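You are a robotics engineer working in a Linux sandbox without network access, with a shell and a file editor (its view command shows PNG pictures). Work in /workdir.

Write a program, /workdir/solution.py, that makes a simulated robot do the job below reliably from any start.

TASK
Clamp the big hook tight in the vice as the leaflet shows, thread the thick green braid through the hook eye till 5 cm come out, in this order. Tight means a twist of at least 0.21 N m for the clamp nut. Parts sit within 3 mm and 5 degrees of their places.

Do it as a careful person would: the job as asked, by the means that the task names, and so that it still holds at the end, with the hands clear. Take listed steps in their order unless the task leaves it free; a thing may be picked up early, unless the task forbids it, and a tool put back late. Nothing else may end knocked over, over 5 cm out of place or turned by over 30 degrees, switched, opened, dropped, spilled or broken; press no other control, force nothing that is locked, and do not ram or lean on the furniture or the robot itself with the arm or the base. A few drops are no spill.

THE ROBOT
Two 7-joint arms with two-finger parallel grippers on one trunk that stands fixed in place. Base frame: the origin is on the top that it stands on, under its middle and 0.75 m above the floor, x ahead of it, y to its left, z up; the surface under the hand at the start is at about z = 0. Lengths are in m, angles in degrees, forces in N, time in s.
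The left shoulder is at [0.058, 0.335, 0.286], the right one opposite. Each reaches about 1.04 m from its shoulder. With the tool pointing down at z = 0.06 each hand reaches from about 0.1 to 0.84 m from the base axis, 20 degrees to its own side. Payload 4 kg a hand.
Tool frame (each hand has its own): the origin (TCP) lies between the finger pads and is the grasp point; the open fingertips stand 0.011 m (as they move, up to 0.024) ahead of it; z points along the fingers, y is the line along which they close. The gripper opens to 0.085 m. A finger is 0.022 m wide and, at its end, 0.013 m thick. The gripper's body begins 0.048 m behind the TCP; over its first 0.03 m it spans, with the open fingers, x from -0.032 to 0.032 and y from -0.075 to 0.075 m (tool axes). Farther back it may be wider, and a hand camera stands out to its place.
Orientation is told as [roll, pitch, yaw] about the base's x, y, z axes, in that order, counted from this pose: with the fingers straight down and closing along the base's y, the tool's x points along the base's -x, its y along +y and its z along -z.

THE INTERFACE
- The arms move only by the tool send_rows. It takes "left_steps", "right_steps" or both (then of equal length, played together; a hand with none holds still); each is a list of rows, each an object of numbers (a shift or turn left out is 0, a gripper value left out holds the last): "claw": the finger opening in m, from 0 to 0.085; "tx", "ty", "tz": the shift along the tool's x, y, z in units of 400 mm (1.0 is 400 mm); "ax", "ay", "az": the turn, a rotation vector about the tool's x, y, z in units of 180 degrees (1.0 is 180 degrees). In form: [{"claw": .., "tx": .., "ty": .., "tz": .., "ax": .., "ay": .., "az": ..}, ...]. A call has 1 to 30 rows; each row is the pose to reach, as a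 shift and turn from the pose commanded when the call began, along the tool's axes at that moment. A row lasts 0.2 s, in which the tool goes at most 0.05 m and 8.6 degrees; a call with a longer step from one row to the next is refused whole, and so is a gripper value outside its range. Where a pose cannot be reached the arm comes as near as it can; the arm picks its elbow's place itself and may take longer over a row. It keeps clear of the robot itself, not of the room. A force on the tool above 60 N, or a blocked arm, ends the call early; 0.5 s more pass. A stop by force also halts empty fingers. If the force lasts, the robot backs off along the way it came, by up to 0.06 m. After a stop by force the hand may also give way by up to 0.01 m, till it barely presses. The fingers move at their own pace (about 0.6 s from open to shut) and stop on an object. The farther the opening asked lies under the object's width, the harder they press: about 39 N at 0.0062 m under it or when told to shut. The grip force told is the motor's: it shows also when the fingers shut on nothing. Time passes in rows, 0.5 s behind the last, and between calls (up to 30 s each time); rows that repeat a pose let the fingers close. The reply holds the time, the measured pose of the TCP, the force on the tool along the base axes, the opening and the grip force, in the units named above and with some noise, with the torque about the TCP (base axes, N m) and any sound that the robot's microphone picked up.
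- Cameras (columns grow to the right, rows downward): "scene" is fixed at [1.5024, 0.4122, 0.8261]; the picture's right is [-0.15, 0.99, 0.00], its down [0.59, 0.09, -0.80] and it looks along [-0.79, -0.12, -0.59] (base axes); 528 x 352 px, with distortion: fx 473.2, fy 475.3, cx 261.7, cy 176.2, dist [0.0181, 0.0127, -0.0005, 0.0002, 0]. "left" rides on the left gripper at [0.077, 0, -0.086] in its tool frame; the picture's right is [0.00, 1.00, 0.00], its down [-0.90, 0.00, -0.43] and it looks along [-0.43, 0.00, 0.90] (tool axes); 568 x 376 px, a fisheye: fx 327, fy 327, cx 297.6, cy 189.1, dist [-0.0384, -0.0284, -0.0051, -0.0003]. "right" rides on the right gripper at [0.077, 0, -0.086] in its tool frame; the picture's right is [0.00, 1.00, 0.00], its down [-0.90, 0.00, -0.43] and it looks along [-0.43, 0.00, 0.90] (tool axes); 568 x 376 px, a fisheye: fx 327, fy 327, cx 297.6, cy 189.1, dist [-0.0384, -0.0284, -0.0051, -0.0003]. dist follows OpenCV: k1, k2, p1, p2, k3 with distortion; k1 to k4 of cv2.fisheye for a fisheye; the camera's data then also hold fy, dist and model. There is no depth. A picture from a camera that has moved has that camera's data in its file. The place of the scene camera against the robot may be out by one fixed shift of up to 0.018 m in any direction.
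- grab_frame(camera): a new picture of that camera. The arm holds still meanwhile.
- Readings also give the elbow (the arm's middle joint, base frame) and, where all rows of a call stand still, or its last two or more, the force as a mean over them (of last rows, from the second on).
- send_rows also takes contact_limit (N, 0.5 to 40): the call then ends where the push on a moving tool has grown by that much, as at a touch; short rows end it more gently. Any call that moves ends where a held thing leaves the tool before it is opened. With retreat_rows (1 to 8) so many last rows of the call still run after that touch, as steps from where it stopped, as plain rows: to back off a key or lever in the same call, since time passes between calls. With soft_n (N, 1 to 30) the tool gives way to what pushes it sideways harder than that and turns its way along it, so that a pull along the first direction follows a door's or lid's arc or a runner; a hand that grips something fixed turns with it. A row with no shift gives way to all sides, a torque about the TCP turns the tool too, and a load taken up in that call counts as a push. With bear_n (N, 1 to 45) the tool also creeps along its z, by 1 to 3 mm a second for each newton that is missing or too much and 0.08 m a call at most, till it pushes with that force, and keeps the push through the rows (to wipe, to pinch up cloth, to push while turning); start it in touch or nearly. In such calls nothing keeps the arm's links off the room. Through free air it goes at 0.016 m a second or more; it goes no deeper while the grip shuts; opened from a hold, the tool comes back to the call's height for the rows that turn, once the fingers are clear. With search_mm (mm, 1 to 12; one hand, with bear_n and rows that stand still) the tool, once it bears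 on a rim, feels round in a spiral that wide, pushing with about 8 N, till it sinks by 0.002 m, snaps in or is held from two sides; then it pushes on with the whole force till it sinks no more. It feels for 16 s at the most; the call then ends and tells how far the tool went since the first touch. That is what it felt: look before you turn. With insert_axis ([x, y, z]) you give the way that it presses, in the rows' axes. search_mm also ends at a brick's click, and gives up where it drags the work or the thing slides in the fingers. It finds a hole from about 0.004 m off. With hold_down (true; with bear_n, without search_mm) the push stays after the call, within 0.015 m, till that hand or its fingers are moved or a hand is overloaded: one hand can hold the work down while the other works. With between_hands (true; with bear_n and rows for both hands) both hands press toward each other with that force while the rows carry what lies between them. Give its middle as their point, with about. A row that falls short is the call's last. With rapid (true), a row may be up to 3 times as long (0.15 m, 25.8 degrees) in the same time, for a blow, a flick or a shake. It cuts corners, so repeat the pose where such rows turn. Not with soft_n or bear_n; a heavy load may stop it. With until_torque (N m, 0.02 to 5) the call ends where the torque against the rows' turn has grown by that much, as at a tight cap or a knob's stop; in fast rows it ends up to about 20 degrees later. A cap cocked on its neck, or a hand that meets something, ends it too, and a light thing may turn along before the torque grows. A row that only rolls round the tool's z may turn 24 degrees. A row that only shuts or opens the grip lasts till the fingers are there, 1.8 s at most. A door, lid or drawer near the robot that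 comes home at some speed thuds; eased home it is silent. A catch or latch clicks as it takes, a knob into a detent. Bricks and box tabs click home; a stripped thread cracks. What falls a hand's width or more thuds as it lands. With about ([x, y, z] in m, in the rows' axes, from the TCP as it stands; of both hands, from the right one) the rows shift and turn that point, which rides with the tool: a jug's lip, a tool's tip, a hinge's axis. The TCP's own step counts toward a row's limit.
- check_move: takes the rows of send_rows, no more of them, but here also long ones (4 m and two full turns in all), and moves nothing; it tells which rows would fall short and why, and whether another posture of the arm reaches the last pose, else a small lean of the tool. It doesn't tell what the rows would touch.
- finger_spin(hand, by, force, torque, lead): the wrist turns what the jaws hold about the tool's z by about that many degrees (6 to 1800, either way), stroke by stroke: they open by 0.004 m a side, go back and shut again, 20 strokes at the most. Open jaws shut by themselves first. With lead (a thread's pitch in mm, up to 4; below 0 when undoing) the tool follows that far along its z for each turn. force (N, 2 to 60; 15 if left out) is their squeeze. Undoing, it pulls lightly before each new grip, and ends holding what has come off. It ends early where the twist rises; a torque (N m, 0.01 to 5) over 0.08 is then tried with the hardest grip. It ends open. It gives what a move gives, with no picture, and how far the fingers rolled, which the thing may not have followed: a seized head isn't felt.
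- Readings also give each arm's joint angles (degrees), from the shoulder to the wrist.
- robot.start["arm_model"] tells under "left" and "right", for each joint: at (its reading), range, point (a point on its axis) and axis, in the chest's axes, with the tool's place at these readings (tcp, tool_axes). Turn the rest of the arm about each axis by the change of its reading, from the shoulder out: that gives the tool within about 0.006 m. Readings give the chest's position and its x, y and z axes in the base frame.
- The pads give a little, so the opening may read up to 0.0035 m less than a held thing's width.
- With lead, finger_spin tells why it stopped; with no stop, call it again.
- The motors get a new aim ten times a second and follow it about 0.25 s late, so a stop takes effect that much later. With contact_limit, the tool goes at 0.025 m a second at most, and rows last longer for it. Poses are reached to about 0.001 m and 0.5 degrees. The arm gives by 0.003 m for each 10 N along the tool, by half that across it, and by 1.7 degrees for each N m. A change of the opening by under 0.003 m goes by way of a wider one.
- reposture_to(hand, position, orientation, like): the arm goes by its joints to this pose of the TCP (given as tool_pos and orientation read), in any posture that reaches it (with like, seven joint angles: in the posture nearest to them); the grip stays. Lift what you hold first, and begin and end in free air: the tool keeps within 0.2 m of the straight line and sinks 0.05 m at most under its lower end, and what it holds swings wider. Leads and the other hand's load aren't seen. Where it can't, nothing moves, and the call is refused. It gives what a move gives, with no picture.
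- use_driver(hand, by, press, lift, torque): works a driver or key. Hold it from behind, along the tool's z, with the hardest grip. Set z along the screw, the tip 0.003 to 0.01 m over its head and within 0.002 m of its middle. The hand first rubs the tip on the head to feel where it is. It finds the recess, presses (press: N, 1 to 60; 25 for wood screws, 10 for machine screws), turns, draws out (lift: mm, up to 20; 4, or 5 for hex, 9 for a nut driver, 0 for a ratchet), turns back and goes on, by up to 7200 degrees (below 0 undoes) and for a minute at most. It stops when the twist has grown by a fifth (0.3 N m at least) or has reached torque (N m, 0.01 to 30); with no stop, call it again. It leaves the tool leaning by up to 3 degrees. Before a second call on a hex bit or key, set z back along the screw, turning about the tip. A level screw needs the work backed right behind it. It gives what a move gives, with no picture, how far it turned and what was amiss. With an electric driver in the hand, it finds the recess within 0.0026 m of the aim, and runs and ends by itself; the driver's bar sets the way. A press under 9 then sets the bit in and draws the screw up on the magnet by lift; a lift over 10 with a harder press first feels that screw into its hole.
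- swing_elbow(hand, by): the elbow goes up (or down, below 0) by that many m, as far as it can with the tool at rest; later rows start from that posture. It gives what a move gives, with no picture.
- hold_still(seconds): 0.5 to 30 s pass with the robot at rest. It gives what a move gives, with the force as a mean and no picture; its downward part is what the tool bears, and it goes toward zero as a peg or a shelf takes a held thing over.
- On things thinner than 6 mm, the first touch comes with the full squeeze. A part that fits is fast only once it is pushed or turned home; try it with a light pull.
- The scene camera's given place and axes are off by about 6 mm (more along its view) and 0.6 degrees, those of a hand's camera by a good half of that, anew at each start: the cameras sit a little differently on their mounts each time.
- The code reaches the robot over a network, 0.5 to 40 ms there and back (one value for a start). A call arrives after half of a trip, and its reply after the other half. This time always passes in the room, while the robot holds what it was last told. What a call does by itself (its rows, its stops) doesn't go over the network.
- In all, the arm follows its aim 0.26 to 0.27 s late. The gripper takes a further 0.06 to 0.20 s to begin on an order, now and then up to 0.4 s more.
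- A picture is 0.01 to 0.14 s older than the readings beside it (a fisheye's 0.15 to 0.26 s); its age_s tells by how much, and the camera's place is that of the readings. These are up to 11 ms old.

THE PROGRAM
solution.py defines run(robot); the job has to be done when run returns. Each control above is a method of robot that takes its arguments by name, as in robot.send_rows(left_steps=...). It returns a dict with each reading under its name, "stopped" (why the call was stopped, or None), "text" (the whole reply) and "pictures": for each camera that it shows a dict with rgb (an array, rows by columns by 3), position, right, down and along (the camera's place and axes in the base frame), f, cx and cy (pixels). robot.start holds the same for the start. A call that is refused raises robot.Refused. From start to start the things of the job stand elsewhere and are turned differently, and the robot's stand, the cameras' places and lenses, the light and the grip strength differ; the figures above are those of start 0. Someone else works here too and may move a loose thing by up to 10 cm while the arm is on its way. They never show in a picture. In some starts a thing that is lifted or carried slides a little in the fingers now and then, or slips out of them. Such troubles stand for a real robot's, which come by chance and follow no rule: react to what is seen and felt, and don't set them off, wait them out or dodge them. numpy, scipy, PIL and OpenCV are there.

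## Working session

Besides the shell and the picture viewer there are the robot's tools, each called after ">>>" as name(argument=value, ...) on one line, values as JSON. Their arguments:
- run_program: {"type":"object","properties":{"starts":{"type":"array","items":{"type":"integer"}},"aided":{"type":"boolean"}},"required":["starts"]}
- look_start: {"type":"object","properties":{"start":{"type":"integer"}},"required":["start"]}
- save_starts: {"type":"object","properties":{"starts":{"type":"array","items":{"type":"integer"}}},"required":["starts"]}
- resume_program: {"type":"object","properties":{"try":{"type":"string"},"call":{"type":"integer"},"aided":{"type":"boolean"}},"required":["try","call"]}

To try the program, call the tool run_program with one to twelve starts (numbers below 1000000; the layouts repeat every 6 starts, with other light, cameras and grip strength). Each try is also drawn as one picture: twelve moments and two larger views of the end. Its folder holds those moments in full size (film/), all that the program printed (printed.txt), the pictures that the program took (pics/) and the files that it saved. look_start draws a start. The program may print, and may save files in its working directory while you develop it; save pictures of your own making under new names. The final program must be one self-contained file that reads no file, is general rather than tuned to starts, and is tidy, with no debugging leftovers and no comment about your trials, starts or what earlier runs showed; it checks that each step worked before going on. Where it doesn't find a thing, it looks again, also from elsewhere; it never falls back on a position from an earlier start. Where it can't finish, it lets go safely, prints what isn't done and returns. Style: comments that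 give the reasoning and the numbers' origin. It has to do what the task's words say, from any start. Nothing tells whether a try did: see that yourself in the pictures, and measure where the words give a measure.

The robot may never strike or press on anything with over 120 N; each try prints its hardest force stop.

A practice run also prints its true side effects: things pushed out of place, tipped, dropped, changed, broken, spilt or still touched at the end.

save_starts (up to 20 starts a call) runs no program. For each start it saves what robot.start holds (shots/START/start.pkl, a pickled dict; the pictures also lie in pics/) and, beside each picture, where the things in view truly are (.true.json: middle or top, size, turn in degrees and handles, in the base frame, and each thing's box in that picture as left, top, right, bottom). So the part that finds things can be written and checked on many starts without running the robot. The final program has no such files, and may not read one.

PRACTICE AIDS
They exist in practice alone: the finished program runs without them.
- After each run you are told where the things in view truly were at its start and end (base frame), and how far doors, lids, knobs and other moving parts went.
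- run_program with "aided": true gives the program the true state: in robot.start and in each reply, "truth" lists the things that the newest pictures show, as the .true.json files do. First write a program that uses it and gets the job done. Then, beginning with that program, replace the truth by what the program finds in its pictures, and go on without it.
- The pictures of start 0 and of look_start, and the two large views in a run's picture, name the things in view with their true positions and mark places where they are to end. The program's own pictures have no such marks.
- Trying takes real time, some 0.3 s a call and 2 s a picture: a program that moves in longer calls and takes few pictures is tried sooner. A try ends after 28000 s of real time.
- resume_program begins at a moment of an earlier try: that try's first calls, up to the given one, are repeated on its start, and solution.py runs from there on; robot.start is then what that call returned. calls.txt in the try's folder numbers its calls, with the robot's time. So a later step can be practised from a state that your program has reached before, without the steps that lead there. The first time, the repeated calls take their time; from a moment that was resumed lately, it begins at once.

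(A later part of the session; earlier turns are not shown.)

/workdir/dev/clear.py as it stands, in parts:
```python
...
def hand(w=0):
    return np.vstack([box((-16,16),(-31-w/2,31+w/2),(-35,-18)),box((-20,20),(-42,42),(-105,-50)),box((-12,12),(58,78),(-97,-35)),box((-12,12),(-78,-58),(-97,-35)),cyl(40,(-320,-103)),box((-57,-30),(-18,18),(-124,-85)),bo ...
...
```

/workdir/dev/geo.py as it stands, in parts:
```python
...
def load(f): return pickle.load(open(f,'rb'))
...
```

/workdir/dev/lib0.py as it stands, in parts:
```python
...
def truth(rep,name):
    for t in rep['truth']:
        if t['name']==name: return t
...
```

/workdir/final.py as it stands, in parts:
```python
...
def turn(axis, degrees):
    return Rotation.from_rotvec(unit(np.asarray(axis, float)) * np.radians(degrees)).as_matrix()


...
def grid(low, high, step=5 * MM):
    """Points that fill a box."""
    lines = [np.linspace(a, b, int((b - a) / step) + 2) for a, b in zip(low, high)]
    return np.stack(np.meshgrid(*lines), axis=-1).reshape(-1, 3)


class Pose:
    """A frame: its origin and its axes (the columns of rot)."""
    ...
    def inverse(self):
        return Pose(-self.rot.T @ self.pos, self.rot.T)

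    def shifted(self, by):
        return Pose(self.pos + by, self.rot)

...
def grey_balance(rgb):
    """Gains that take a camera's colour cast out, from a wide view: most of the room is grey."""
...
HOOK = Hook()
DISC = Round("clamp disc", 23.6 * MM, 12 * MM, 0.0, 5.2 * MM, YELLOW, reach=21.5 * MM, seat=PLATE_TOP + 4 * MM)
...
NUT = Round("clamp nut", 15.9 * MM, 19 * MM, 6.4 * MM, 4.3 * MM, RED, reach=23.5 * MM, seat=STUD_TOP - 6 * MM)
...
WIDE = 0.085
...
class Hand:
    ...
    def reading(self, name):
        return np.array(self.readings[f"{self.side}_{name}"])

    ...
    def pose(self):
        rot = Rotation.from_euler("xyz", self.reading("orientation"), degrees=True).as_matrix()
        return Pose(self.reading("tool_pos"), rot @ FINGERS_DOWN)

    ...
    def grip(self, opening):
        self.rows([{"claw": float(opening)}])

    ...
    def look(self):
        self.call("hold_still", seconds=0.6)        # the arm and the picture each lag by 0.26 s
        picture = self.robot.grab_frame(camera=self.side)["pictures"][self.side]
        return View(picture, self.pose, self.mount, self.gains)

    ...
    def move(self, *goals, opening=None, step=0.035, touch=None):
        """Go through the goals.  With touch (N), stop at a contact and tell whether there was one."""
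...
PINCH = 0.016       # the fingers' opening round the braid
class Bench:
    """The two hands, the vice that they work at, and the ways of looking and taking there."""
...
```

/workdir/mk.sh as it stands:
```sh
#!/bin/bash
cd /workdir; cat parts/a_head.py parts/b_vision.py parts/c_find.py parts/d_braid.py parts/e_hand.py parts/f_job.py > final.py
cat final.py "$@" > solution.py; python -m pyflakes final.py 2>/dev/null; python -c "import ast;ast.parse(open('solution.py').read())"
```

View /workdir/v/a.png

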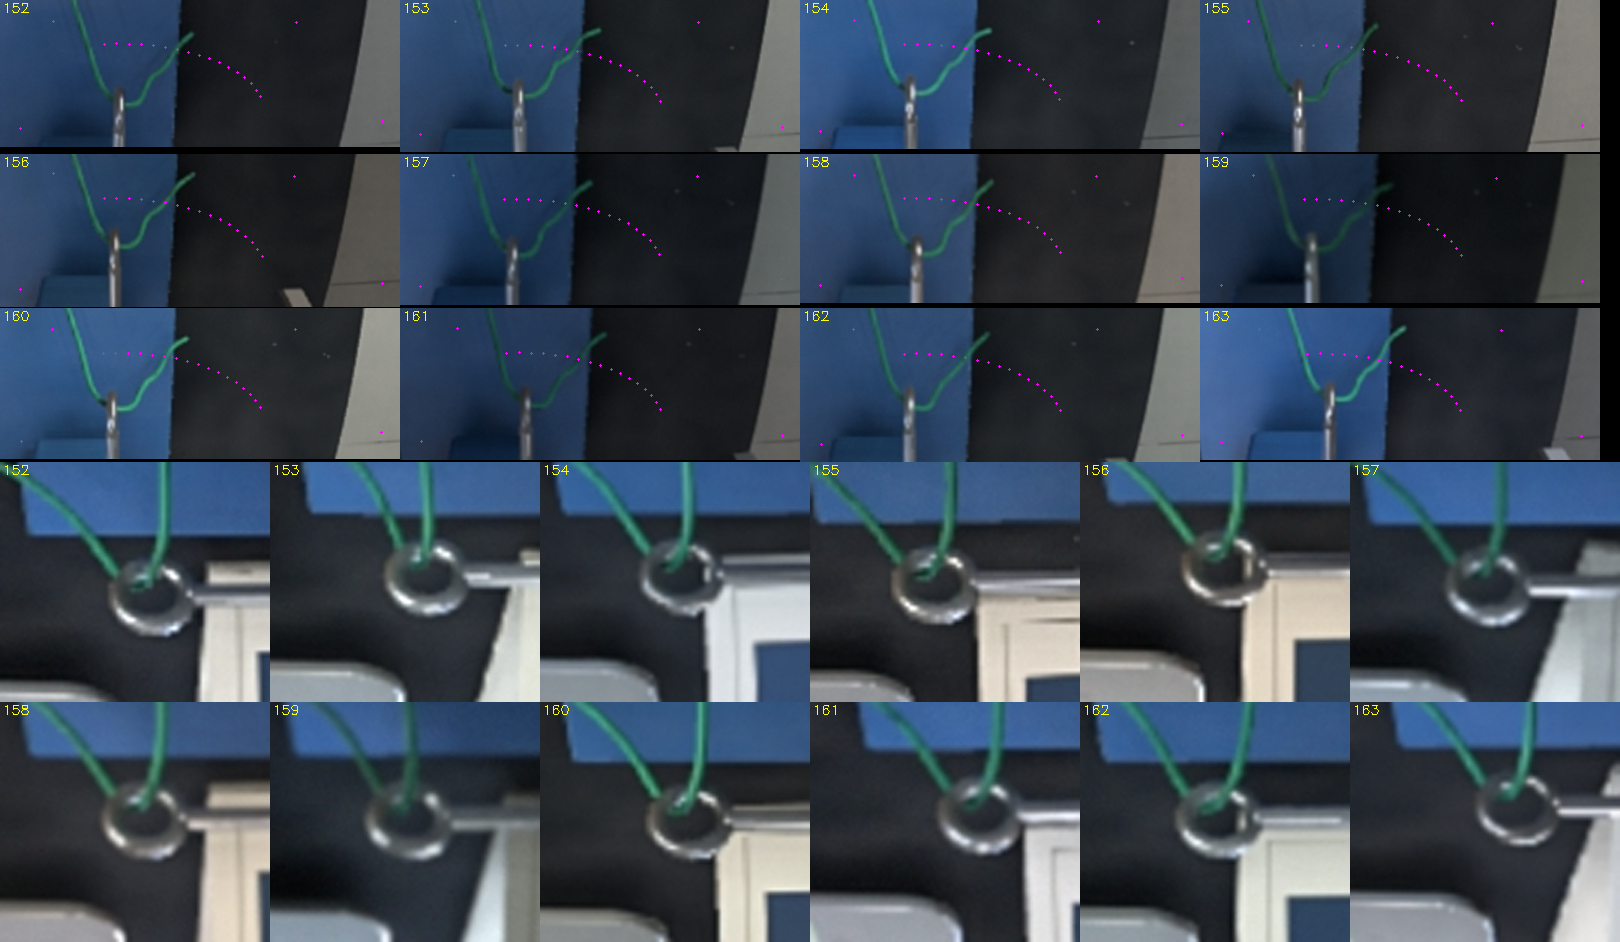

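>>> run_program(starts=[4021,17354,58203,99118,204167,331902,470015,563384,688891,745610,852207,987654])

```text
start 4021: the program ran to its end; ended at 563 s after 286 calls; force stops 0; side effects: none; picture: runs/056_start4021/film.png
truly, at the start (base frame, m): big hook middle [0.67, 0.288, 0.023], turned 44.0 degrees; clamp disc middle [0.752, 0.368, 0.015], turned 44.0 degrees; clamp nut middle [0.803, 0.417, 0.019], turned 44.0 degrees; thick green braid middle [0.637, 0.397, 0.012]; hook eye top [0.715, 0.305, 0.023], turned 44.0 degrees; kitchen scale tare button middle [0.517, 0.423, 0.019], slid to -0.0 (shut 0.0, open 0.002); kitchen scale middle [0.417, 0.445, 0.009], turned 45.0 degrees; rubber stamp middle [0.431, 0.629, 0.039], turned 135.0 degrees; vice leaflet middle [0.227, 0.182, 0.133], turned 38.0 degrees; batch card middle [0.601, 0.566, 0.0], turned 49.0 degrees; batch card middle [0.527, 0.647, 0.0], turned 45.0 degrees; lid middle [0.279, 0.633, 0.059], turned 45.0 degrees; tying vice middle [0.495, 0.177, 0.053], turned 45.0 degrees; vice parts board middle [0.685, 0.38, 0.011], turned 44.0 degrees; rig tub middle [0.279, 0.633, 0.03], turned 45.0 degrees; ink pad middle [0.453, 0.742, 0.008], turned 45.0 degrees
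truly, at the end (base frame, m): big hook middle [0.493, 0.175, 0.078], turned 45.0 degrees; clamp disc middle [0.471, 0.152, 0.086], turned 42.0 degrees; clamp nut middle [0.47, 0.152, 0.102], turned -17.0 degrees; thick green braid middle [0.568, 0.28, 0.023]; hook eye top [0.538, 0.193, 0.078], turned 45.0 degrees; kitchen scale tare button middle [0.517, 0.423, 0.019], slid to -0.0 (shut 0.0, open 0.002); vice parts board middle [0.685, 0.379, 0.011], turned 44.0 degrees; batch card middle [0.601, 0.566, 0.0], turned 49.0 degrees; kitchen scale middle [0.417, 0.445, 0.009], turned 45.0 degrees; tying vice middle [0.495, 0.177, 0.053], turned 45.0 degrees; rubber stamp middle [0.431, 0.629, 0.039], turned 135.0 degrees; batch card middle [0.527, 0.647, 0.0], turned 45.0 degrees
truly, parts that move: kitchen scale tare button slides from 0 (shut) to 2 (open) mm: -0 at the start, -0 to -0 on the way, -0 at the end; ink pad lid turns from 0 (shut) to 180 (open) degrees: 180 at the start, 180 to 180 on the way, 180 at the end
The hook is clamped tight and the braid hangs through its eye.

start 17354: the program ran to its end; ended at 560 s after 276 calls; force stops 0; side effects: none; picture: runs/056_start17354/film.png
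truly, at the start (base frame, m): big hook middle [0.674, 0.281, 0.023], turned 45.0 degrees; clamp disc middle [0.755, 0.362, 0.015], turned 45.0 degrees; clamp nut middle [0.805, 0.412, 0.019], turned 45.0 degrees; thick green braid middle [0.64, 0.39, 0.012]; hook eye top [0.719, 0.299, 0.023], turned 45.0 degrees; lid middle [0.279, 0.633, 0.059], turned 45.0 degrees; vice leaflet middle [0.241, 0.162, 0.133], turned 46.0 degrees; hook box lid middle [0.124, 0.51, 0.029], turned to -0.0 degrees (shut 0.0, open 160.0); hook box middle [0.124, 0.51, 0.013], turned 69.0 degrees; rubber band middle [0.044, 0.528, 0.001]; tying vice middle [0.495, 0.177, 0.053], turned 45.0 degrees; clip jaw middle [0.021, 0.507, 0.01], turned to -0.0 degrees (shut 0.0, open 24.0); binder clip middle [0.028, 0.515, 0.005], turned 52.0 degrees; rubber band middle [0.046, 0.486, 0.001]; rubber band middle [0.028, 0.49, 0.001]; rubber stamp middle [0.431, 0.629, 0.039], turned 135.0 degrees
truly, at the end (base frame, m): big hook middle [0.493, 0.174, 0.078], turned 44.0 degrees; clamp disc middle [0.47, 0.152, 0.086], turned 42.0 degrees; clamp nut middle [0.47, 0.152, 0.102], turned -26.0 degrees; thick green braid middle [0.57, 0.279, 0.024]; hook eye top [0.538, 0.192, 0.078], turned 44.0 degrees; kitchen scale tare button middle [0.517, 0.423, 0.019], slid to -0.0 (shut 0.0, open 0.002); vice parts board middle [0.688, 0.373, 0.011], turned 45.0 degrees; batch card middle [0.601, 0.566, 0.0], turned 49.0 degrees; kitchen scale middle [0.417, 0.445, 0.009], turned 45.0 degrees; tying vice middle [0.495, 0.177, 0.053], turned 45.0 degrees; rubber stamp middle [0.431, 0.629, 0.039], turned 135.0 degrees; batch card middle [0.527, 0.647, 0.0], turned 45.0 degrees
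truly, parts that move: hook box lid turns from 0 (shut) to 160 (open) degrees: -0 at the start, -0 to -0 on the way, -0 at the end; clip jaw turns from 0 (shut) to 24 (open) degrees: -0 at the start, -0 to -0 on the way, -0 at the end; ink pad lid turns from 0 (shut) to 180 (open) degrees: 180 at the start, 180 to 180 on the way, 180 at the end; kitchen scale tare button slides from 0 (shut) to 2 (open) mm: -0 at the start, -0 to -0 on the way, -0 at the end
The hook is clamped tight and the braid hangs through its eye.

start 58203: the program ran to its end; ended at 571 s after 295 calls; force stops 0; side effects: none; picture: runs/056_start58203/film.png
truly, at the start (base frame, m): big hook middle [0.659, 0.254, 0.023], turned 44.0 degrees; clamp disc middle [0.742, 0.334, 0.015], turned 44.0 degrees; clamp nut middle [0.792, 0.383, 0.019], turned 44.0 degrees; thick green braid middle [0.627, 0.364, 0.012]; hook eye top [0.704, 0.272, 0.023], turned 44.0 degrees; kitchen scale tare button middle [0.517, 0.423, 0.019], slid to -0.0 (shut 0.0, open 0.002); vice leaflet middle [0.222, 0.18, 0.133], turned 40.0 degrees; rubber stamp middle [0.431, 0.629, 0.039], turned 135.0 degrees; kitchen scale middle [0.417, 0.445, 0.009], turned 45.0 degrees; batch card middle [0.601, 0.566, 0.0], turned 49.0 degrees; tying vice middle [0.495, 0.177, 0.053], turned 45.0 degrees; batch card middle [0.527, 0.647, 0.0], turned 45.0 degrees; lid middle [0.279, 0.633, 0.059], turned 45.0 degrees; ink pad middle [0.453, 0.742, 0.008], turned 45.0 degrees; rig tub middle [0.279, 0.633, 0.03], turned 45.0 degrees; vice parts board middle [0.675, 0.346, 0.011], turned 44.0 degrees
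truly, at the end (base frame, m): big hook middle [0.492, 0.174, 0.078], turned 45.0 degrees; clamp disc middle [0.471, 0.152, 0.086], turned 44.0 degrees; clamp nut middle [0.47, 0.152, 0.102], turned -12.0 degrees; thick green braid middle [0.567, 0.273, 0.023]; hook eye top [0.537, 0.192, 0.078], turned 45.0 degrees; kitchen scale tare button middle [0.517, 0.423, 0.019], slid to -0.0 (shut 0.0, open 0.002); vice parts board middle [0.675, 0.346, 0.011], turned 44.0 degrees; batch card middle [0.601, 0.566, 0.0], turned 49.0 degrees; kitchen scale middle [0.417, 0.445, 0.009], turned 45.0 degrees; tying vice middle [0.495, 0.177, 0.053], turned 45.0 degrees; rubber stamp middle [0.431, 0.629, 0.039], turned 135.0 degrees; batch card middle [0.527, 0.647, 0.0], turned 45.0 degrees
truly, parts that move: kitchen scale tare button slides from 0 (shut) to 2 (open) mm: -0 at the start, -0 to -0 on the way, -0 at the end; ink pad lid turns from 0 (shut) to 180 (open) degrees: 180 at the start, 180 to 180 on the way, 180 at the end
The hook is clamped tight and the braid hangs through its eye.

start 99118: the program ran to its end; ended at 577 s after 300 calls; force stops 0; side effects: none; picture: runs/056_start99118/film.png
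truly, at the start (base frame, m): big hook middle [0.657, 0.269, 0.023], turned 41.0 degrees; clamp disc middle [0.745, 0.344, 0.015], turned 41.0 degrees; clamp nut middle [0.798, 0.39, 0.019], turned 41.0 degrees; thick green braid middle [0.632, 0.38, 0.012]; hook eye top [0.704, 0.284, 0.023], turned 41.0 degrees; kitchen scale tare button middle [0.517, 0.423, 0.019], slid to -0.0 (shut 0.0, open 0.002); kitchen scale middle [0.417, 0.445, 0.009], turned 45.0 degrees; rubber stamp middle [0.431, 0.629, 0.039], turned 135.0 degrees; batch card middle [0.601, 0.566, 0.0], turned 49.0 degrees; batch card middle [0.527, 0.647, 0.0], turned 45.0 degrees; vice leaflet middle [0.246, 0.169, 0.133], turned 48.0 degrees; vice parts board middle [0.678, 0.36, 0.011], turned 41.0 degrees; lid middle [0.279, 0.633, 0.059], turned 45.0 degrees; tying vice middle [0.495, 0.177, 0.053], turned 45.0 degrees; ink pad middle [0.453, 0.742, 0.008], turned 45.0 degrees; rig tub middle [0.279, 0.633, 0.03], turned 45.0 degrees
truly, at the end (base frame, m): big hook middle [0.493, 0.174, 0.078], turned 45.0 degrees; clamp disc middle [0.471, 0.152, 0.086], turned 39.0 degrees; clamp nut middle [0.47, 0.152, 0.102], turned -21.0 degrees; thick green braid middle [0.567, 0.277, 0.024]; hook eye top [0.538, 0.192, 0.078], turned 45.0 degrees; kitchen scale tare button middle [0.517, 0.423, 0.019], slid to -0.0 (shut 0.0, open 0.002); vice parts board middle [0.678, 0.36, 0.011], turned 41.0 degrees; batch card middle [0.601, 0.566, 0.0], turned 49.0 degrees; kitchen scale middle [0.417, 0.445, 0.009], turned 45.0 degrees; tying vice middle [0.495, 0.177, 0.053], turned 45.0 degrees; rubber stamp middle [0.431, 0.629, 0.039], turned 135.0 degrees; batch card middle [0.527, 0.647, 0.0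], turned 45.0 degrees
truly, parts that move: kitchen scale tare button slides from 0 (shut) to 2 (open) mm: -0 at the start, -0 to -0 on the way, -0 at the end; ink pad lid turns from 0 (shut) to 180 (open) degrees: 180 at the start, 180 to 180 on the way, 180 at the end
The hook is clamped tight and the braid hangs through its eye.

start 204167: the program ran to its end; ended at 691 s after 370 calls; force stops 0; side effects: none; picture: runs/056_start204167/film.png
truly, at the start (base frame, m): big hook middle [0.677, 0.264, 0.023], turned 43.0 degrees; clamp disc middle [0.761, 0.344, 0.015], turned 43.0 degrees; clamp nut middle [0.812, 0.392, 0.019], turned 43.0 degrees; thick green braid middle [0.646, 0.374, 0.012]; hook eye top [0.723, 0.281, 0.023], turned 43.0 degrees; kitchen scale tare button middle [0.517, 0.423, 0.019], slid to -0.0 (shut 0.0, open 0.002); kitchen scale middle [0.417, 0.445, 0.009], turned 45.0 degrees; rubber stamp middle [0.431, 0.629, 0.039], turned 135.0 degrees; batch card middle [0.601, 0.566, 0.0], turned 49.0 degrees; batch card middle [0.527, 0.647, 0.0], turned 45.0 degrees; lid middle [0.279, 0.633, 0.059], turned 45.0 degrees; vice leaflet middle [0.23, 0.176, 0.133], turned 48.0 degrees; rig tub middle [0.279, 0.633, 0.03], turned 45.0 degrees; tying vice middle [0.495, 0.177, 0.053], turned 45.0 degrees; ink pad middle [0.453, 0.742, 0.008], turned 45.0 degrees; vice parts board middle [0.694, 0.356, 0.011], turned 43.0 degrees
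truly, at the end (base frame, m): big hook middle [0.493, 0.173, 0.078], turned 45.0 degrees; clamp disc middle [0.471, 0.152, 0.086], turned 108.0 degrees; clamp nut middle [0.47, 0.152, 0.102], turned -19.0 degrees; thick green braid middle [0.574, 0.275, 0.024]; hook eye top [0.538, 0.192, 0.078], turned 45.0 degrees; kitchen scale tare button middle [0.517, 0.423, 0.019], slid to -0.0 (shut 0.0, open 0.002); vice parts board middle [0.694, 0.356, 0.011], turned 43.0 degrees; batch card middle [0.601, 0.566, 0.0], turned 49.0 degrees; kitchen scale middle [0.417, 0.445, 0.009], turned 45.0 degrees; tying vice middle [0.495, 0.177, 0.053], turned 45.0 degrees; rubber stamp middle [0.431, 0.629, 0.039], turned 135.0 degrees; batch card middle [0.527, 0.647, 0.0], turned 45.0 degrees
truly, parts that move: kitchen scale tare button slides from 0 (shut) to 2 (open) mm: -0 at the start, -0 to -0 on the way, -0 at the end; ink pad lid turns from 0 (shut) to 180 (open) degrees: 180 at the start, 180 to 180 on the way, 180 at the end
The clamp disc slipped out of the fingers.
The clamp disc slipped out of the fingers.
The hook is clamped tight and the braid hangs through its eye.

start 331902: the program ran to its end; ended at 580 s after 279 calls; force stops 0; side effects: none; picture: runs/056_start331902/film.png
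truly, at the start (base frame, m): big hook middle [0.658, 0.279, 0.023], turned 40.0 degrees; clamp disc middle [0.746, 0.354, 0.015], turned 40.0 degrees; clamp nut middle [0.8, 0.399, 0.019], turned 40.0 degrees; thick green braid middle [0.634, 0.391, 0.012]; hook eye top [0.705, 0.294, 0.023], turned 40.0 degrees; vice leaflet middle [0.24, 0.184, 0.133], turned 45.0 degrees; tying vice middle [0.495, 0.177, 0.053], turned 45.0 degrees; kitchen scale middle [0.417, 0.445, 0.009], turned 45.0 degrees; kitchen scale tare button middle [0.517, 0.423, 0.019], slid to -0.0 (shut 0.0, open 0.002); lid middle [0.279, 0.633, 0.059], turned 45.0 degrees; rubber stamp middle [0.431, 0.629, 0.039], turned 135.0 degrees; rig tub middle [0.279, 0.633, 0.03], turned 45.0 degrees; hook box lid middle [0.124, 0.51, 0.029], turned to -0.0 degrees (shut 0.0, open 160.0); batch card middle [0.601, 0.566, 0.0], turned 49.0 degrees; hook box middle [0.124, 0.51, 0.013], turned 69.0 degrees; vice parts board middle [0.68, 0.37, 0.011], turned 40.0 degrees
truly, at the end (base frame, m): big hook middle [0.492, 0.174, 0.078], turned 45.0 degrees; clamp disc middle [0.47, 0.151, 0.086], turned 37.0 degrees; clamp nut middle [0.47, 0.152, 0.102], turned -20.0 degrees; thick green braid middle [0.571, 0.28, 0.023]; hook eye top [0.537, 0.192, 0.078], turned 45.0 degrees; kitchen scale tare button middle [0.517, 0.423, 0.019], slid to -0.0 (shut 0.0, open 0.002); vice parts board middle [0.68, 0.37, 0.011], turned 40.0 degrees; batch card middle [0.601, 0.566, 0.0], turned 49.0 degrees; kitchen scale middle [0.417, 0.445, 0.009], turned 45.0 degrees; tying vice middle [0.495, 0.177, 0.053], turned 45.0 degrees; rubber stamp middle [0.431, 0.629, 0.039], turned 135.0 degrees; batch card middle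 [0.527, 0.647, 0.0], turned 45.0 degrees
truly, parts that move: kitchen scale tare button slides from 0 (shut) to 2 (open) mm: -0 at the start, -0 to -0 on the way, -0 at the end; hook box lid turns from 0 (shut) to 160 (open) degrees: -0 at the start, -0 to -0 on the way, -0 at the end; ink pad lid turns from 0 (shut) to 180 (open) degrees: 180 at the start, 180 to 180 on the way, 180 at the end
The hook is clamped tight and the braid hangs through its eye.

start 470015: the program ran to its end; ended at 570 s after 282 calls; force stops 0; side effects: none; picture: runs/056_start470015/film.png
truly, at the start (base frame, m): big hook middle [0.677, 0.264, 0.023], turned 43.0 degrees; clamp disc middle [0.761, 0.344, 0.015], turned 43.0 degrees; clamp nut middle [0.812, 0.392, 0.019], turned 43.0 degrees; thick green braid middle [0.646, 0.374, 0.012]; hook eye top [0.723, 0.281, 0.023], turned 43.0 degrees; vice leaflet middle [0.23, 0.176, 0.133], turned 48.0 degrees; tying vice middle [0.495, 0.177, 0.053], turned 45.0 degrees; lid middle [0.279, 0.633, 0.059], turned 45.0 degrees; rubber stamp middle [0.431, 0.629, 0.039], turned 135.0 degrees; kitchen scale middle [0.417, 0.445, 0.009], turned 45.0 degrees; kitchen scale tare button middle [0.517, 0.423, 0.019], slid to -0.0 (shut 0.0, open 0.002); batch card middle [0.527, 0.647, 0.0], turned 45.0 degrees; batch card middle [0.601, 0.566, 0.0], turned 49.0 degrees; ink pad middle [0.453, 0.742, 0.008], turned 45.0 degrees; hook box lid middle [0.124, 0.51, 0.029], turned to -0.0 degrees (shut 0.0, open 160.0); ink pad lid middle [0.401, 0.794, 0.016], turned to 180.0 degrees (shut 0.0, open 180.0)
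truly, at the end (base frame, m): big hook middle [0.493, 0.174, 0.078], turned 45.0 degrees; clamp disc middle [0.47, 0.152, 0.086], turned 37.0 degrees; clamp nut middle [0.47, 0.152, 0.102], turned -18.0 degrees; thick green braid middle [0.574, 0.275, 0.023]; hook eye top [0.538, 0.192, 0.078], turned 45.0 degrees; kitchen scale tare button middle [0.517, 0.423, 0.019], slid to -0.0 (shut 0.0, open 0.002); vice parts board middle [0.694, 0.356, 0.011], turned 43.0 degrees; batch card middle [0.601, 0.566, 0.0], turned 49.0 degrees; kitchen scale middle [0.417, 0.445, 0.009], turned 45.0 degrees; tying vice middle [0.495, 0.177, 0.053], turned 45.0 degrees; batch card middle [0.527, 0.647, 0.0], turned 45.0 degrees
truly, parts that move: kitchen scale tare button slides from 0 (shut) to 2 (open) mm: -0 at the start, -0 to -0 on the way, -0 at the end; hook box lid turns from 0 (shut) to 160 (open) degrees: -0 at the start, -0 to -0 on the way, -0 at the end; ink pad lid turns from 0 (shut) to 180 (open) degrees: 180 at the start, 180 to 180 on the way, 180 at the end
The hook is clamped tight and the braid hangs through its eye.

start 563384: the program ran to its end; ended at 564 s after 287 calls; force stops 0; side effects: none; picture: runs/056_start563384/film.png
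truly, at the start (base frame, m): big hook middle [0.674, 0.281, 0.023], turned 45.0 degrees; clamp disc middle [0.755, 0.362, 0.015], turned 45.0 degrees; clamp nut middle [0.805, 0.412, 0.019], turned 45.0 degrees; thick green braid middle [0.64, 0.39, 0.012]; hook eye top [0.719, 0.299, 0.023], turned 45.0 degrees; vice leaflet middle [0.241, 0.162, 0.133], turned 46.0 degrees; tying vice middle [0.495, 0.177, 0.053], turned 45.0 degrees; rubber stamp middle [0.431, 0.629, 0.039], turned 135.0 degrees; lid middle [0.279, 0.633, 0.059], turned 45.0 degrees; batch card middle [0.527, 0.647, 0.0], turned 45.0 degrees; ink pad middle [0.453, 0.742, 0.008], turned 45.0 degrees; rig tub middle [0.279, 0.633, 0.03], turned 45.0 degrees; kitchen scale middle [0.417, 0.445, 0.009], turned 45.0 degrees; batch card middle [0.601, 0.566, 0.0], turned 49.0 degrees; kitchen scale tare button middle [0.517, 0.424, 0.019], slid to -0.0 (shut 0.0, open 0.002); ink pad lid middle [0.4, 0.795, 0.016], turned to 180.0 degrees (shut 0.0, open 180.0)
truly, at the end (base frame, m): big hook middle [0.493, 0.175, 0.078], turned 45.0 degrees; clamp disc middle [0.469, 0.152, 0.086], turned 43.0 degrees; clamp nut middle [0.47, 0.152, 0.102], turned -13.0 degrees; thick green braid middle [0.569, 0.277, 0.024]; hook eye top [0.538, 0.193, 0.078], turned 45.0 degrees; kitchen scale tare button middle [0.517, 0.424, 0.019], slid to -0.0 (shut 0.0, open 0.002); vice parts board middle [0.688, 0.373, 0.011], turned 45.0 degrees; batch card middle [0.601, 0.566, 0.0], turned 49.0 degrees; kitchen scale middle [0.417, 0.445, 0.009], turned 45.0 degrees; tying vice middle [0.495, 0.177, 0.053], turned 45.0 degrees; rubber stamp middle [0.431, 0.629, 0.039], turned 135.0 degrees; batch card middle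 [0.527, 0.647, 0.0], turned 45.0 degrees
truly, parts that move: kitchen scale tare button slides from 0 (shut) to 2 (open) mm: -0 at the start, -0 to -0 on the way, -0 at the end; ink pad lid turns from 0 (shut) to 180 (open) degrees: 180 at the start, 180 to 180 on the way, 180 at the end; hook box lid turns from 0 (shut) to 160 (open) degrees: -0 at the start, -0 to -0 on the way, -0 at the end
The hook is clamped tight and the braid hangs through its eye.

start 688891: the program ran to its end; ended at 560 s after 275 calls; force stops 0; side effects: none; picture: runs/056_start688891/film.png
truly, at the start (base frame, m): big hook middle [0.67, 0.288, 0.023], turned 44.0 degrees; clamp disc middle [0.752, 0.368, 0.015], turned 44.0 degrees; clamp nut middle [0.803, 0.417, 0.019], turned 44.0 degrees; thick green braid middle [0.637, 0.397, 0.012]; hook eye top [0.715, 0.305, 0.023], turned 44.0 degrees; kitchen scale middle [0.417, 0.445, 0.009], turned 45.0 degrees; lid middle [0.279, 0.633, 0.059], turned 45.0 degrees; rubber stamp middle [0.431, 0.629, 0.039], turned 135.0 degrees; kitchen scale tare button middle [0.517, 0.423, 0.019], slid to -0.0 (shut 0.0, open 0.002); vice leaflet middle [0.227, 0.182, 0.133], turned 38.0 degrees; rig tub middle [0.279, 0.633, 0.03], turned 45.0 degrees; tying vice middle [0.495, 0.177, 0.053], turned 45.0 degrees; batch card middle [0.527, 0.647, 0.0], turned 45.0 degrees; batch card middle [0.601, 0.566, 0.0], turned 49.0 degrees; hook box lid middle [0.124, 0.51, 0.029], turned to -0.0 degrees (shut 0.0, open 160.0); ink pad middle [0.453, 0.742, 0.008], turned 45.0 degrees
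truly, at the end (base frame, m): big hook middle [0.492, 0.174, 0.078], turned 45.0 degrees; clamp disc middle [0.47, 0.152, 0.086], turned 42.0 degrees; clamp nut middle [0.47, 0.152, 0.102], turned -8.0 degrees; thick green braid middle [0.567, 0.277, 0.023]; hook eye top [0.537, 0.192, 0.078], turned 45.0 degrees; kitchen scale tare button middle [0.517, 0.423, 0.019], slid to -0.0 (shut 0.0, open 0.002); vice parts board middle [0.685, 0.38, 0.011], turned 44.0 degrees; batch card middle [0.601, 0.566, 0.0], turned 49.0 degrees; kitchen scale middle [0.417, 0.445, 0.009], turned 45.0 degrees; tying vice middle [0.495, 0.177, 0.053], turned 45.0 degrees; rubber stamp middle [0.431, 0.629, 0.039], turned 135.0 degrees; batch card middle [0.527, 0.647, 0.0], turned 45.0 degrees
truly, parts that move: kitchen scale tare button slides from 0 (shut) to 2 (open) mm: -0 at the start, -0 to -0 on the way, -0 at the end; hook box lid turns from 0 (shut) to 160 (open) degrees: -0 at the start, -0 to -0 on the way, -0 at the end; ink pad lid turns from 0 (shut) to 180 (open) degrees: 180 at the start, 180 to 180 on the way, 180 at the end
The hook is clamped tight and the braid hangs through its eye.

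start 745610: the program ran to its end; ended at 639 s after 330 calls; force stops 0; side effects: sea braid is still touched; picture: runs/056_start745610/film.png
truly, at the start (base frame, m): big hook middle [0.674, 0.281, 0.023], turned 45.0 degrees; clamp disc middle [0.755, 0.362, 0.015], turned 45.0 degrees; clamp nut middle [0.805, 0.412, 0.019], turned 45.0 degrees; thick green braid middle [0.64, 0.39, 0.012]; hook eye top [0.719, 0.299, 0.023], turned 45.0 degrees; vice leaflet middle [0.241, 0.162, 0.133], turned 46.0 degrees; tying vice middle [0.495, 0.177, 0.053], turned 45.0 degrees; kitchen scale middle [0.417, 0.445, 0.009], turned 45.0 degrees; kitchen scale tare button middle [0.517, 0.423, 0.019], slid to -0.0 (shut 0.0, open 0.002); rubber stamp middle [0.431, 0.629, 0.039], turned 135.0 degrees; lid middle [0.279, 0.633, 0.059], turned 45.0 degrees; rig tub middle [0.279, 0.633, 0.03], turned 45.0 degrees; batch card middle [0.601, 0.566, 0.0], turned 49.0 degrees; batch card middle [0.527, 0.647, 0.0], turned 45.0 degrees; hook box lid middle [0.124, 0.51, 0.029], turned to -0.0 degrees (shut 0.0, open 160.0); vice parts board middle [0.688, 0.373, 0.011], turned 45.0 degrees
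truly, at the end (base frame, m): big hook middle [0.493, 0.174, 0.078], turned 45.0 degrees; clamp disc middle [0.47, 0.152, 0.086], turned 42.0 degrees; clamp nut middle [0.47, 0.152, 0.102], turned -15.0 degrees; thick green braid middle [0.414, -0.255, 0.12]; hook eye top [0.538, 0.192, 0.078], turned 45.0 degrees; kitchen scale tare button middle [0.517, 0.423, 0.019], slid to -0.0 (shut 0.0, open 0.002); vice parts board middle [0.688, 0.373, 0.011], turned 45.0 degrees; batch card middle [0.601, 0.566, 0.0], turned 49.0 degrees; kitchen scale middle [0.417, 0.445, 0.009], turned 45.0 degrees; tying vice middle [0.495, 0.177, 0.053], turned 45.0 degrees; rubber stamp middle [0.431, 0.629, 0.039], turned 135.0 degrees; batch card middle [0.527, 0.647, 0.0], turned 45.0 degrees
truly, parts that move: kitchen scale tare button slides from 0 (shut) to 2 (open) mm: -0 at the start, -0 to -0 on the way, -0 at the end; hook box lid turns from 0 (shut) to 160 (open) degrees: -0 at the start, -0 to -0 on the way, -0 at the end; ink pad lid turns from 0 (shut) to 180 (open) degrees: 180 at the start, 180 to 180 on the way, 180 at the end
Not done: threading the braid (no end of the braid can be got at).

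start 852207: the program ran to its end; ended at 570 s after 287 calls; force stops 0; side effects: none; picture: runs/056_start852207/film.png
truly, at the start (base frame, m): big hook middle [0.659, 0.254, 0.023], turned 44.0 degrees; clamp disc middle [0.742, 0.334, 0.015], turned 44.0 degrees; clamp nut middle [0.792, 0.383, 0.019], turned 44.0 degrees; thick green braid middle [0.627, 0.364, 0.012]; hook eye top [0.704, 0.272, 0.023], turned 44.0 degrees; vice leaflet middle [0.222, 0.18, 0.133], turned 40.0 degrees; tying vice middle [0.495, 0.177, 0.053], turned 45.0 degrees; kitchen scale middle [0.417, 0.445, 0.009], turned 45.0 degrees; lid middle [0.279, 0.633, 0.059], turned 45.0 degrees; kitchen scale tare button middle [0.517, 0.423, 0.019], slid to -0.0 (shut 0.0, open 0.002); rubber stamp middle [0.431, 0.629, 0.039], turned 135.0 degrees; rig tub middle [0.279, 0.633, 0.03], turned 45.0 degrees; batch card middle [0.527, 0.647, 0.0], turned 45.0 degrees; batch card middle [0.601, 0.566, 0.0], turned 49.0 degrees; hook box lid middle [0.124, 0.51, 0.029], turned to -0.0 degrees (shut 0.0, open 160.0); ink pad middle [0.453, 0.742, 0.008], turned 45.0 degrees
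truly, at the end (base frame, m): big hook middle [0.493, 0.173, 0.078], turned 45.0 degrees; clamp disc middle [0.471, 0.151, 0.086], turned 44.0 degrees; clamp nut middle [0.47, 0.152, 0.102], turned -10.0 degrees; thick green braid middle [0.567, 0.272, 0.023]; hook eye top [0.538, 0.192, 0.078], turned 45.0 degrees; kitchen scale tare button middle [0.517, 0.423, 0.019], slid to -0.0 (shut 0.0, open 0.002); vice parts board middle [0.675, 0.346, 0.011], turned 44.0 degrees; batch card middle [0.601, 0.566, 0.0], turned 49.0 degrees; kitchen scale middle [0.417, 0.445, 0.009], turned 45.0 degrees; tying vice middle [0.495, 0.177, 0.053], turned 45.0 degrees; rubber stamp middle [0.431, 0.629, 0.039], turned 135.0 degrees; batch card middle [0.527, 0.647, 0.0], turned 45.0 degrees
truly, parts that move: kitchen scale tare button slides from 0 (shut) to 2 (open) mm: -0 at the start, -0 to -0 on the way, -0 at the end; hook box lid turns from 0 (shut) to 160 (open) degrees: -0 at the start, -0 to -0 on the way, -0 at the end; ink pad lid turns from 0 (shut) to 180 (open) degrees: 180 at the start, 180 to 180 on the way, 180 at the end
The hook is clamped tight and the braid hangs through its eye.

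start 987654: the program ran to its end; ended at 547 s after 272 calls; force stops 0; side effects: none; picture: runs/056_start987654/film.png
truly, at the start (base frame, m): big hook middle [0.658, 0.279, 0.023], turned 40.0 degrees; clamp disc middle [0.746, 0.354, 0.015], turned 40.0 degrees; clamp nut middle [0.8, 0.399, 0.019], turned 40.0 degrees; thick green braid middle [0.634, 0.391, 0.012]; hook eye top [0.705, 0.294, 0.023], turned 40.0 degrees; lid middle [0.279, 0.633, 0.059], turned 45.0 degrees; vice leaflet middle [0.24, 0.184, 0.133], turned 45.0 degrees; rubber stamp middle [0.431, 0.629, 0.039], turned 135.0 degrees; kitchen scale middle [0.417, 0.445, 0.009], turned 45.0 degrees; tying vice middle [0.495, 0.177, 0.053], turned 45.0 degrees; kitchen scale tare button middle [0.517, 0.423, 0.019], slid to -0.0 (shut 0.0, open 0.002); batch card middle [0.527, 0.647, 0.0], turned 45.0 degrees; ink pad middle [0.453, 0.742, 0.008], turned 45.0 degrees; batch card middle [0.601, 0.566, 0.0], turned 49.0 degrees; hook box lid middle [0.124, 0.51, 0.029], turned to -0.0 degrees (shut 0.0, open 160.0); ink pad lid middle [0.401, 0.794, 0.016], turned to 180.0 degrees (shut 0.0, open 180.0)
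truly, at the end (base frame, m): big hook middle [0.493, 0.174, 0.078], turned 44.0 degrees; clamp disc middle [0.47, 0.151, 0.086], turned 38.0 degrees; clamp nut middle [0.47, 0.152, 0.102], turned -24.0 degrees; thick green braid middle [0.57, 0.279, 0.023]; hook eye top [0.538, 0.192, 0.078], turned 44.0 degrees; vice parts board middle [0.68, 0.37, 0.011], turned 40.0 degrees; batch card middle [0.601, 0.566, 0.0], turned 49.0 degrees; kitchen scale middle [0.417, 0.445, 0.009], turned 45.0 degrees; tying vice middle [0.495, 0.177, 0.053], turned 45.0 degrees; rubber stamp middle [0.431, 0.629, 0.039], turned 135.0 degrees; batch card middle [0.527, 0.647, 0.0], turned 45.0 degrees
truly, parts that move: kitchen scale tare button slides from 0 (shut) to 2 (open) mm: -0 at the start, -0 to -0 on the way, -0 at the end; hook box lid turns from 0 (shut) to 160 (open) degrees: -0 at the start, -0 to -0 on the way, -0 at the end; ink pad lid turns from 0 (shut) to 180 (open) degrees: 180 at the start, 180 to 180 on the way, 180 at the end
The hook is clamped tight and the braid hangs through its eye.
```

```bash
cd /workdir; md5sum solution.py; ls runs/056_start745610/pics | grep png | sort -n | tail -30 | tr '\n' ' '; sed -n '235,335p' runs/056_start745610/calls.txt | tr '\n' ';'
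```

```text
854001965fb558e058eccb0b44c549bf  solution.py
223_left.png 226_left.png 230_left.png 233_left.png 236_left.png 239_left.png 242_left.png 247_left.png 250_left.png 276_left.png 278_right.png 284_left.png 314_left.png 317_left.png 320_left.png 323_left.png 326_left.png 329_left.png 333_left.png 336_left.png 340_left.png 343_left.png 346_left.png 349_left.png 352_left.png 355_left.png 359_left.png 362_left.png 365_left.png 368_left.png 235 503.4 s send_rows;236 504.7 s send_rows;237 505.8 s hold_still;238 509.7 s send_rows;239 514.1 s send_rows;240 515.2 s hold_still;241 515.3 s grab_frame;242 516.4 s hold_still;243 516.5 s grab_frame;244 517.9 s send_rows;245 520.6 s send_rows;246 521.8 s send_rows;247 523.8 s send_rows;248 524.9 s hold_still;249 524.9 s grab_frame;250 530.0 s send_rows;251 531.4 s send_rows;252 532.2 s send_rows;253 532.9 s send_rows;254 533.7 s send_rows;255 535.5 s send_rows;256 536.4 s send_rows;257 537.7 s send_rows;258 538.8 s hold_still;259 539.6 s send_rows;260 541.3 s send_rows;261 542.4 s hold_still;262 543.4 s send_rows;263 544.9 s send_rows;264 546.0 s hold_still;265 546.9 s send_rows;266 548.1 s send_rows;267 551.7 s send_rows;268 553.3 s send_rows;269 554.5 s send_rows;270 555.6 s send_rows;271 556.8 s send_rows;272 557.8 s send_rows;273 562.5 s send_rows;274 564.3 s send_rows;275 568.3 s send_rows;276 569.5 s hold_still;277 569.5 s grab_frame;278 571.9 s send_rows;279 573.0 s hold_still;280 573.1 s grab_frame;281 576.1 s send_rows;282 577.2 s hold_still;283 577.2 s grab_frame;284 582.2 s send_rows;285 583.3 s hold_still;286 583.3 s grab_frame;287 585.8 s send_rows;288 586.9 s hold_still;289 586.9 s grab_frame;290 589.1 s send_rows;291 590.3 s hold_still;292 590.3 s grab_frame;293 594.5 s send_rows;294 595.6 s hold_still;295 595.6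 s grab_frame;296 597.5 s send_rows;297 598.6 s hold_still;298 598.6 s grab_frame;299 604.3 s send_rows;300 605.8 s send_rows;301 606.9 s hold_still;302 607.0 s grab_frame;303 608.1 s send_rows;304 609.2 s hold_still;305 609.2 s grab_frame;306 611.6 s send_rows;307 612.7 s hold_still;308 612.8 s grab_frame;309 613.8 s send_rows;310 614.9 s hold_still;311 614.9 s grab_frame;312 618.6 s send_rows;313 619.7 s hold_still;314 619.8 s grab_frame;315 620.8 s send_rows;316 621.9 s hold_still;317 621.9 s grab_frame;318 626.5 s send_rows;319 627.6 s hold_still;320 627.6 s grab_frame;321 628.6 s send_rows;322 629.8 s hold_still;323 629.8 s grab_frame;324 633.5 s send_rows;325 634.6 s hold_still;326 634.7 s grab_frame;327 635.7 s send_rows;328 636.8 s hold_still;329 636.9 s grab_frame;330 639.3 s send_rows;
```

View /workdir/runs/056_start745610/film.png

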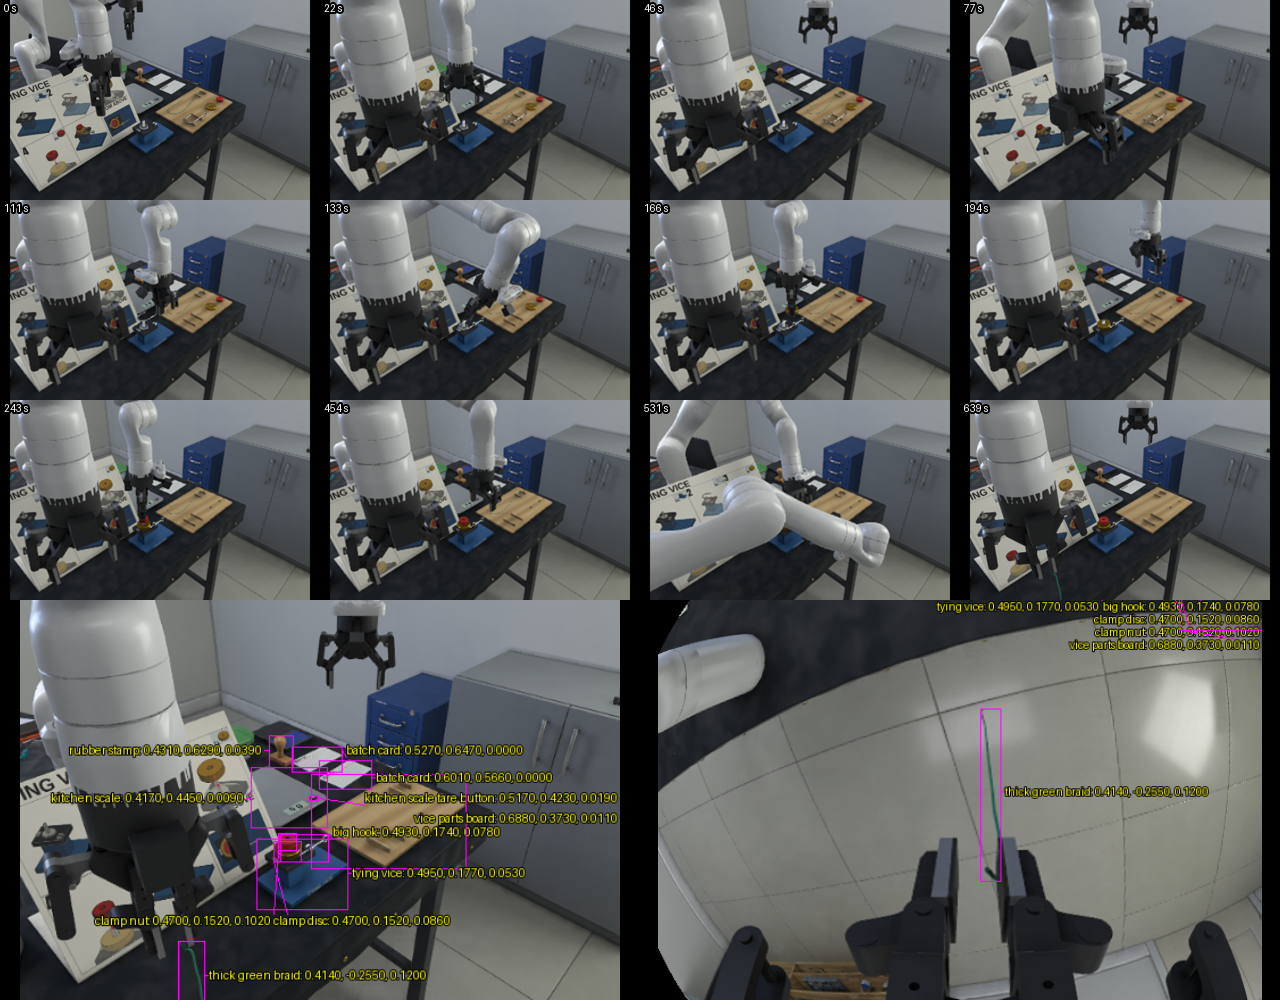

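```bash
cd /workdir; cat > dev/res.py <<'E'

def resumed(robot):
    """A bench for a resumed try that saved no state: nominal vice, told mounts."""
    s = pickle.load(open('/workdir/runs/048_start128/state.pkl', 'rb'))
    robot.start.setdefault('arm_model', s['model'])
    pics = {}
    for k in ('left', 'right'): pics[k] = robot.grab_frame(camera=k)['pictures'][k]
    robot.start['pictures'] = pics
    b = Bench(robot); b.vice = Pose([0.470, 0.152, 0], turn(Z, 45)); b.leaflet = b.vice(grid([-0.3, 0, 0], [0.07, 0, 0.3], 0.01) @ turn(X, -35).T + 0.07 * Y)
    for h in (b.left, b.right): h.gains = grey_balance(cv2.imread('/workdir/runs/056_start745610/pics/000_%s.png' % h.side)[:, :, ::-1])
    b.seated = [HOOK, DISC, NUT]; STATE['bench'] = b
    return b
def show(hand, what):
    v = hand.look(); t = v.truth.get('thick green braid')
    print(what, 'w %.1f' % (hand.reading('width') * 1e3), 'g', hand.reading('grasp_force'), 'F', hand.reading('contact_force'), t and (hand.pose.inverse()(np.array(t.get('corners', [t['centre']]))[:5]) * 1e3).round().astype(int).tolist())
    return v
E
cat > dev/x11.py <<'E'
def _run(robot):
    b = resumed(robot); R = b.right
    show(R, 'held'); R.grip(PINCH); show(R, 'open')
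    R.move(R.pose.shifted(b.vice.rot @ [-0.005, -0.03, 0.005]), step=0.02); show(R, 'away')
    R.grip(0.04); show(R, 'wider'); R.grip(WIDE); show(R, 'wide')
    R.move(R.pose.shifted(b.vice.rot @ [-0.005, -0.02, 0.02]), step=0.02); show(R, 'away2')
E
./mk.sh dev/hooks.py dev/res.py dev/x11.py
```

```text
(no output)
```

>>> resume_program(try="runs/056_start745610", call=270, aided=true)

```text
start 745610: the program ran to its end; ended at 570 s after 19 calls; force stops 0; side effects: none; picture: runs/057_start745610/film.png
truly, at the start (base frame, m): big hook middle [0.674, 0.281, 0.023], turned 45.0 degrees; clamp disc middle [0.755, 0.362, 0.015], turned 45.0 degrees; clamp nut middle [0.805, 0.412, 0.019], turned 45.0 degrees; thick green braid middle [0.64, 0.39, 0.012]; hook eye top [0.719, 0.299, 0.023], turned 45.0 degrees; vice leaflet middle [0.241, 0.162, 0.133], turned 46.0 degrees; tying vice middle [0.495, 0.177, 0.053], turned 45.0 degrees; kitchen scale middle [0.417, 0.445, 0.009], turned 45.0 degrees; kitchen scale tare button middle [0.517, 0.423, 0.019], slid to -0.0 (shut 0.0, open 0.002); rubber stamp middle [0.431, 0.629, 0.039], turned 135.0 degrees; lid middle [0.279, 0.633, 0.059], turned 45.0 degrees; rig tub middle [0.279, 0.633, 0.03], turned 45.0 degrees; batch card middle [0.601, 0.566, 0.0], turned 49.0 degrees; batch card middle [0.527, 0.647, 0.0], turned 45.0 degrees; hook box lid middle [0.124, 0.51, 0.029], turned to -0.0 degrees (shut 0.0, open 160.0); vice parts board middle [0.688, 0.373, 0.011], turned 45.0 degrees
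truly, at the end (base frame, m): big hook middle [0.493, 0.174, 0.078], turned 45.0 degrees; clamp disc middle [0.47, 0.151, 0.086], turned 42.0 degrees; clamp nut middle [0.47, 0.152, 0.102], turned -18.0 degrees; thick green braid middle [0.64, 0.39, 0.012]; hook eye top [0.538, 0.192, 0.078], turned 45.0 degrees; tying vice middle [0.495, 0.177, 0.053], turned 45.0 degrees; kitchen scale tare button middle [0.517, 0.423, 0.019], slid to -0.0 (shut 0.0, open 0.002); vice parts board middle [0.688, 0.373, 0.011], turned 45.0 degrees; kitchen scale middle [0.417, 0.445, 0.009], turned 45.0 degrees; vice leaflet middle [0.241, 0.162, 0.133], turned 46.0 degrees; batch card middle [0.601, 0.566, 0.0], turned 49.0 degrees; rubber stamp middle [0.431, 0.629, 0.039], turned 135.0 degrees
truly, parts that move: kitchen scale tare button slides from 0 (shut) to 2 (open) mm: -0 at the start, -0 to -0 on the way, -0 at the end; hook box lid turns from 0 (shut) to 160 (open) degrees: -0 at the start, -0 to -0 on the way, -0 at the end; ink pad lid turns from 0 (shut) to 180 (open) degrees: 180 at the start, 180 to 180 on the way, 180 at the end
held w 2.1 g 0.1 F [0.2 0.3 0.1] [[-118, -330, 162], [-118, -93, 125], [-89, -104, 109], [-118, -330, 162]]
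open w 16.1 g 0.1 F [-1.5  0.   0.4] [[-118, -330, 162], [-118, -93, 125], [-88, -104, 109], [-118, -330, 162]]
away w 16.1 g 0.0 F [ 0.2 -0.2 -0.2] [[-141, -329, 182], [-141, -92, 145], [-112, -103, 129], [-141, -329, 182]]
wider w 39.9 g 0.0 F [ 0.6 -0.9 -0.5] [[-141, -329, 182], [-141, -92, 145], [-112, -103, 129], [-141, -329, 182]]
wide w 85.4 g 0.0 F [0.3 0.8 0.4] [[-141, -329, 182], [-141, -92, 145], [-112, -103, 129], [-141, -329, 182]]
away2 w 85.4 g 0.0 F [ 0.  -0.2 -0.7] [[-148, -328, 209], [-148, -90, 172], [-118, -101, 156], [-148, -328, 209]]
```

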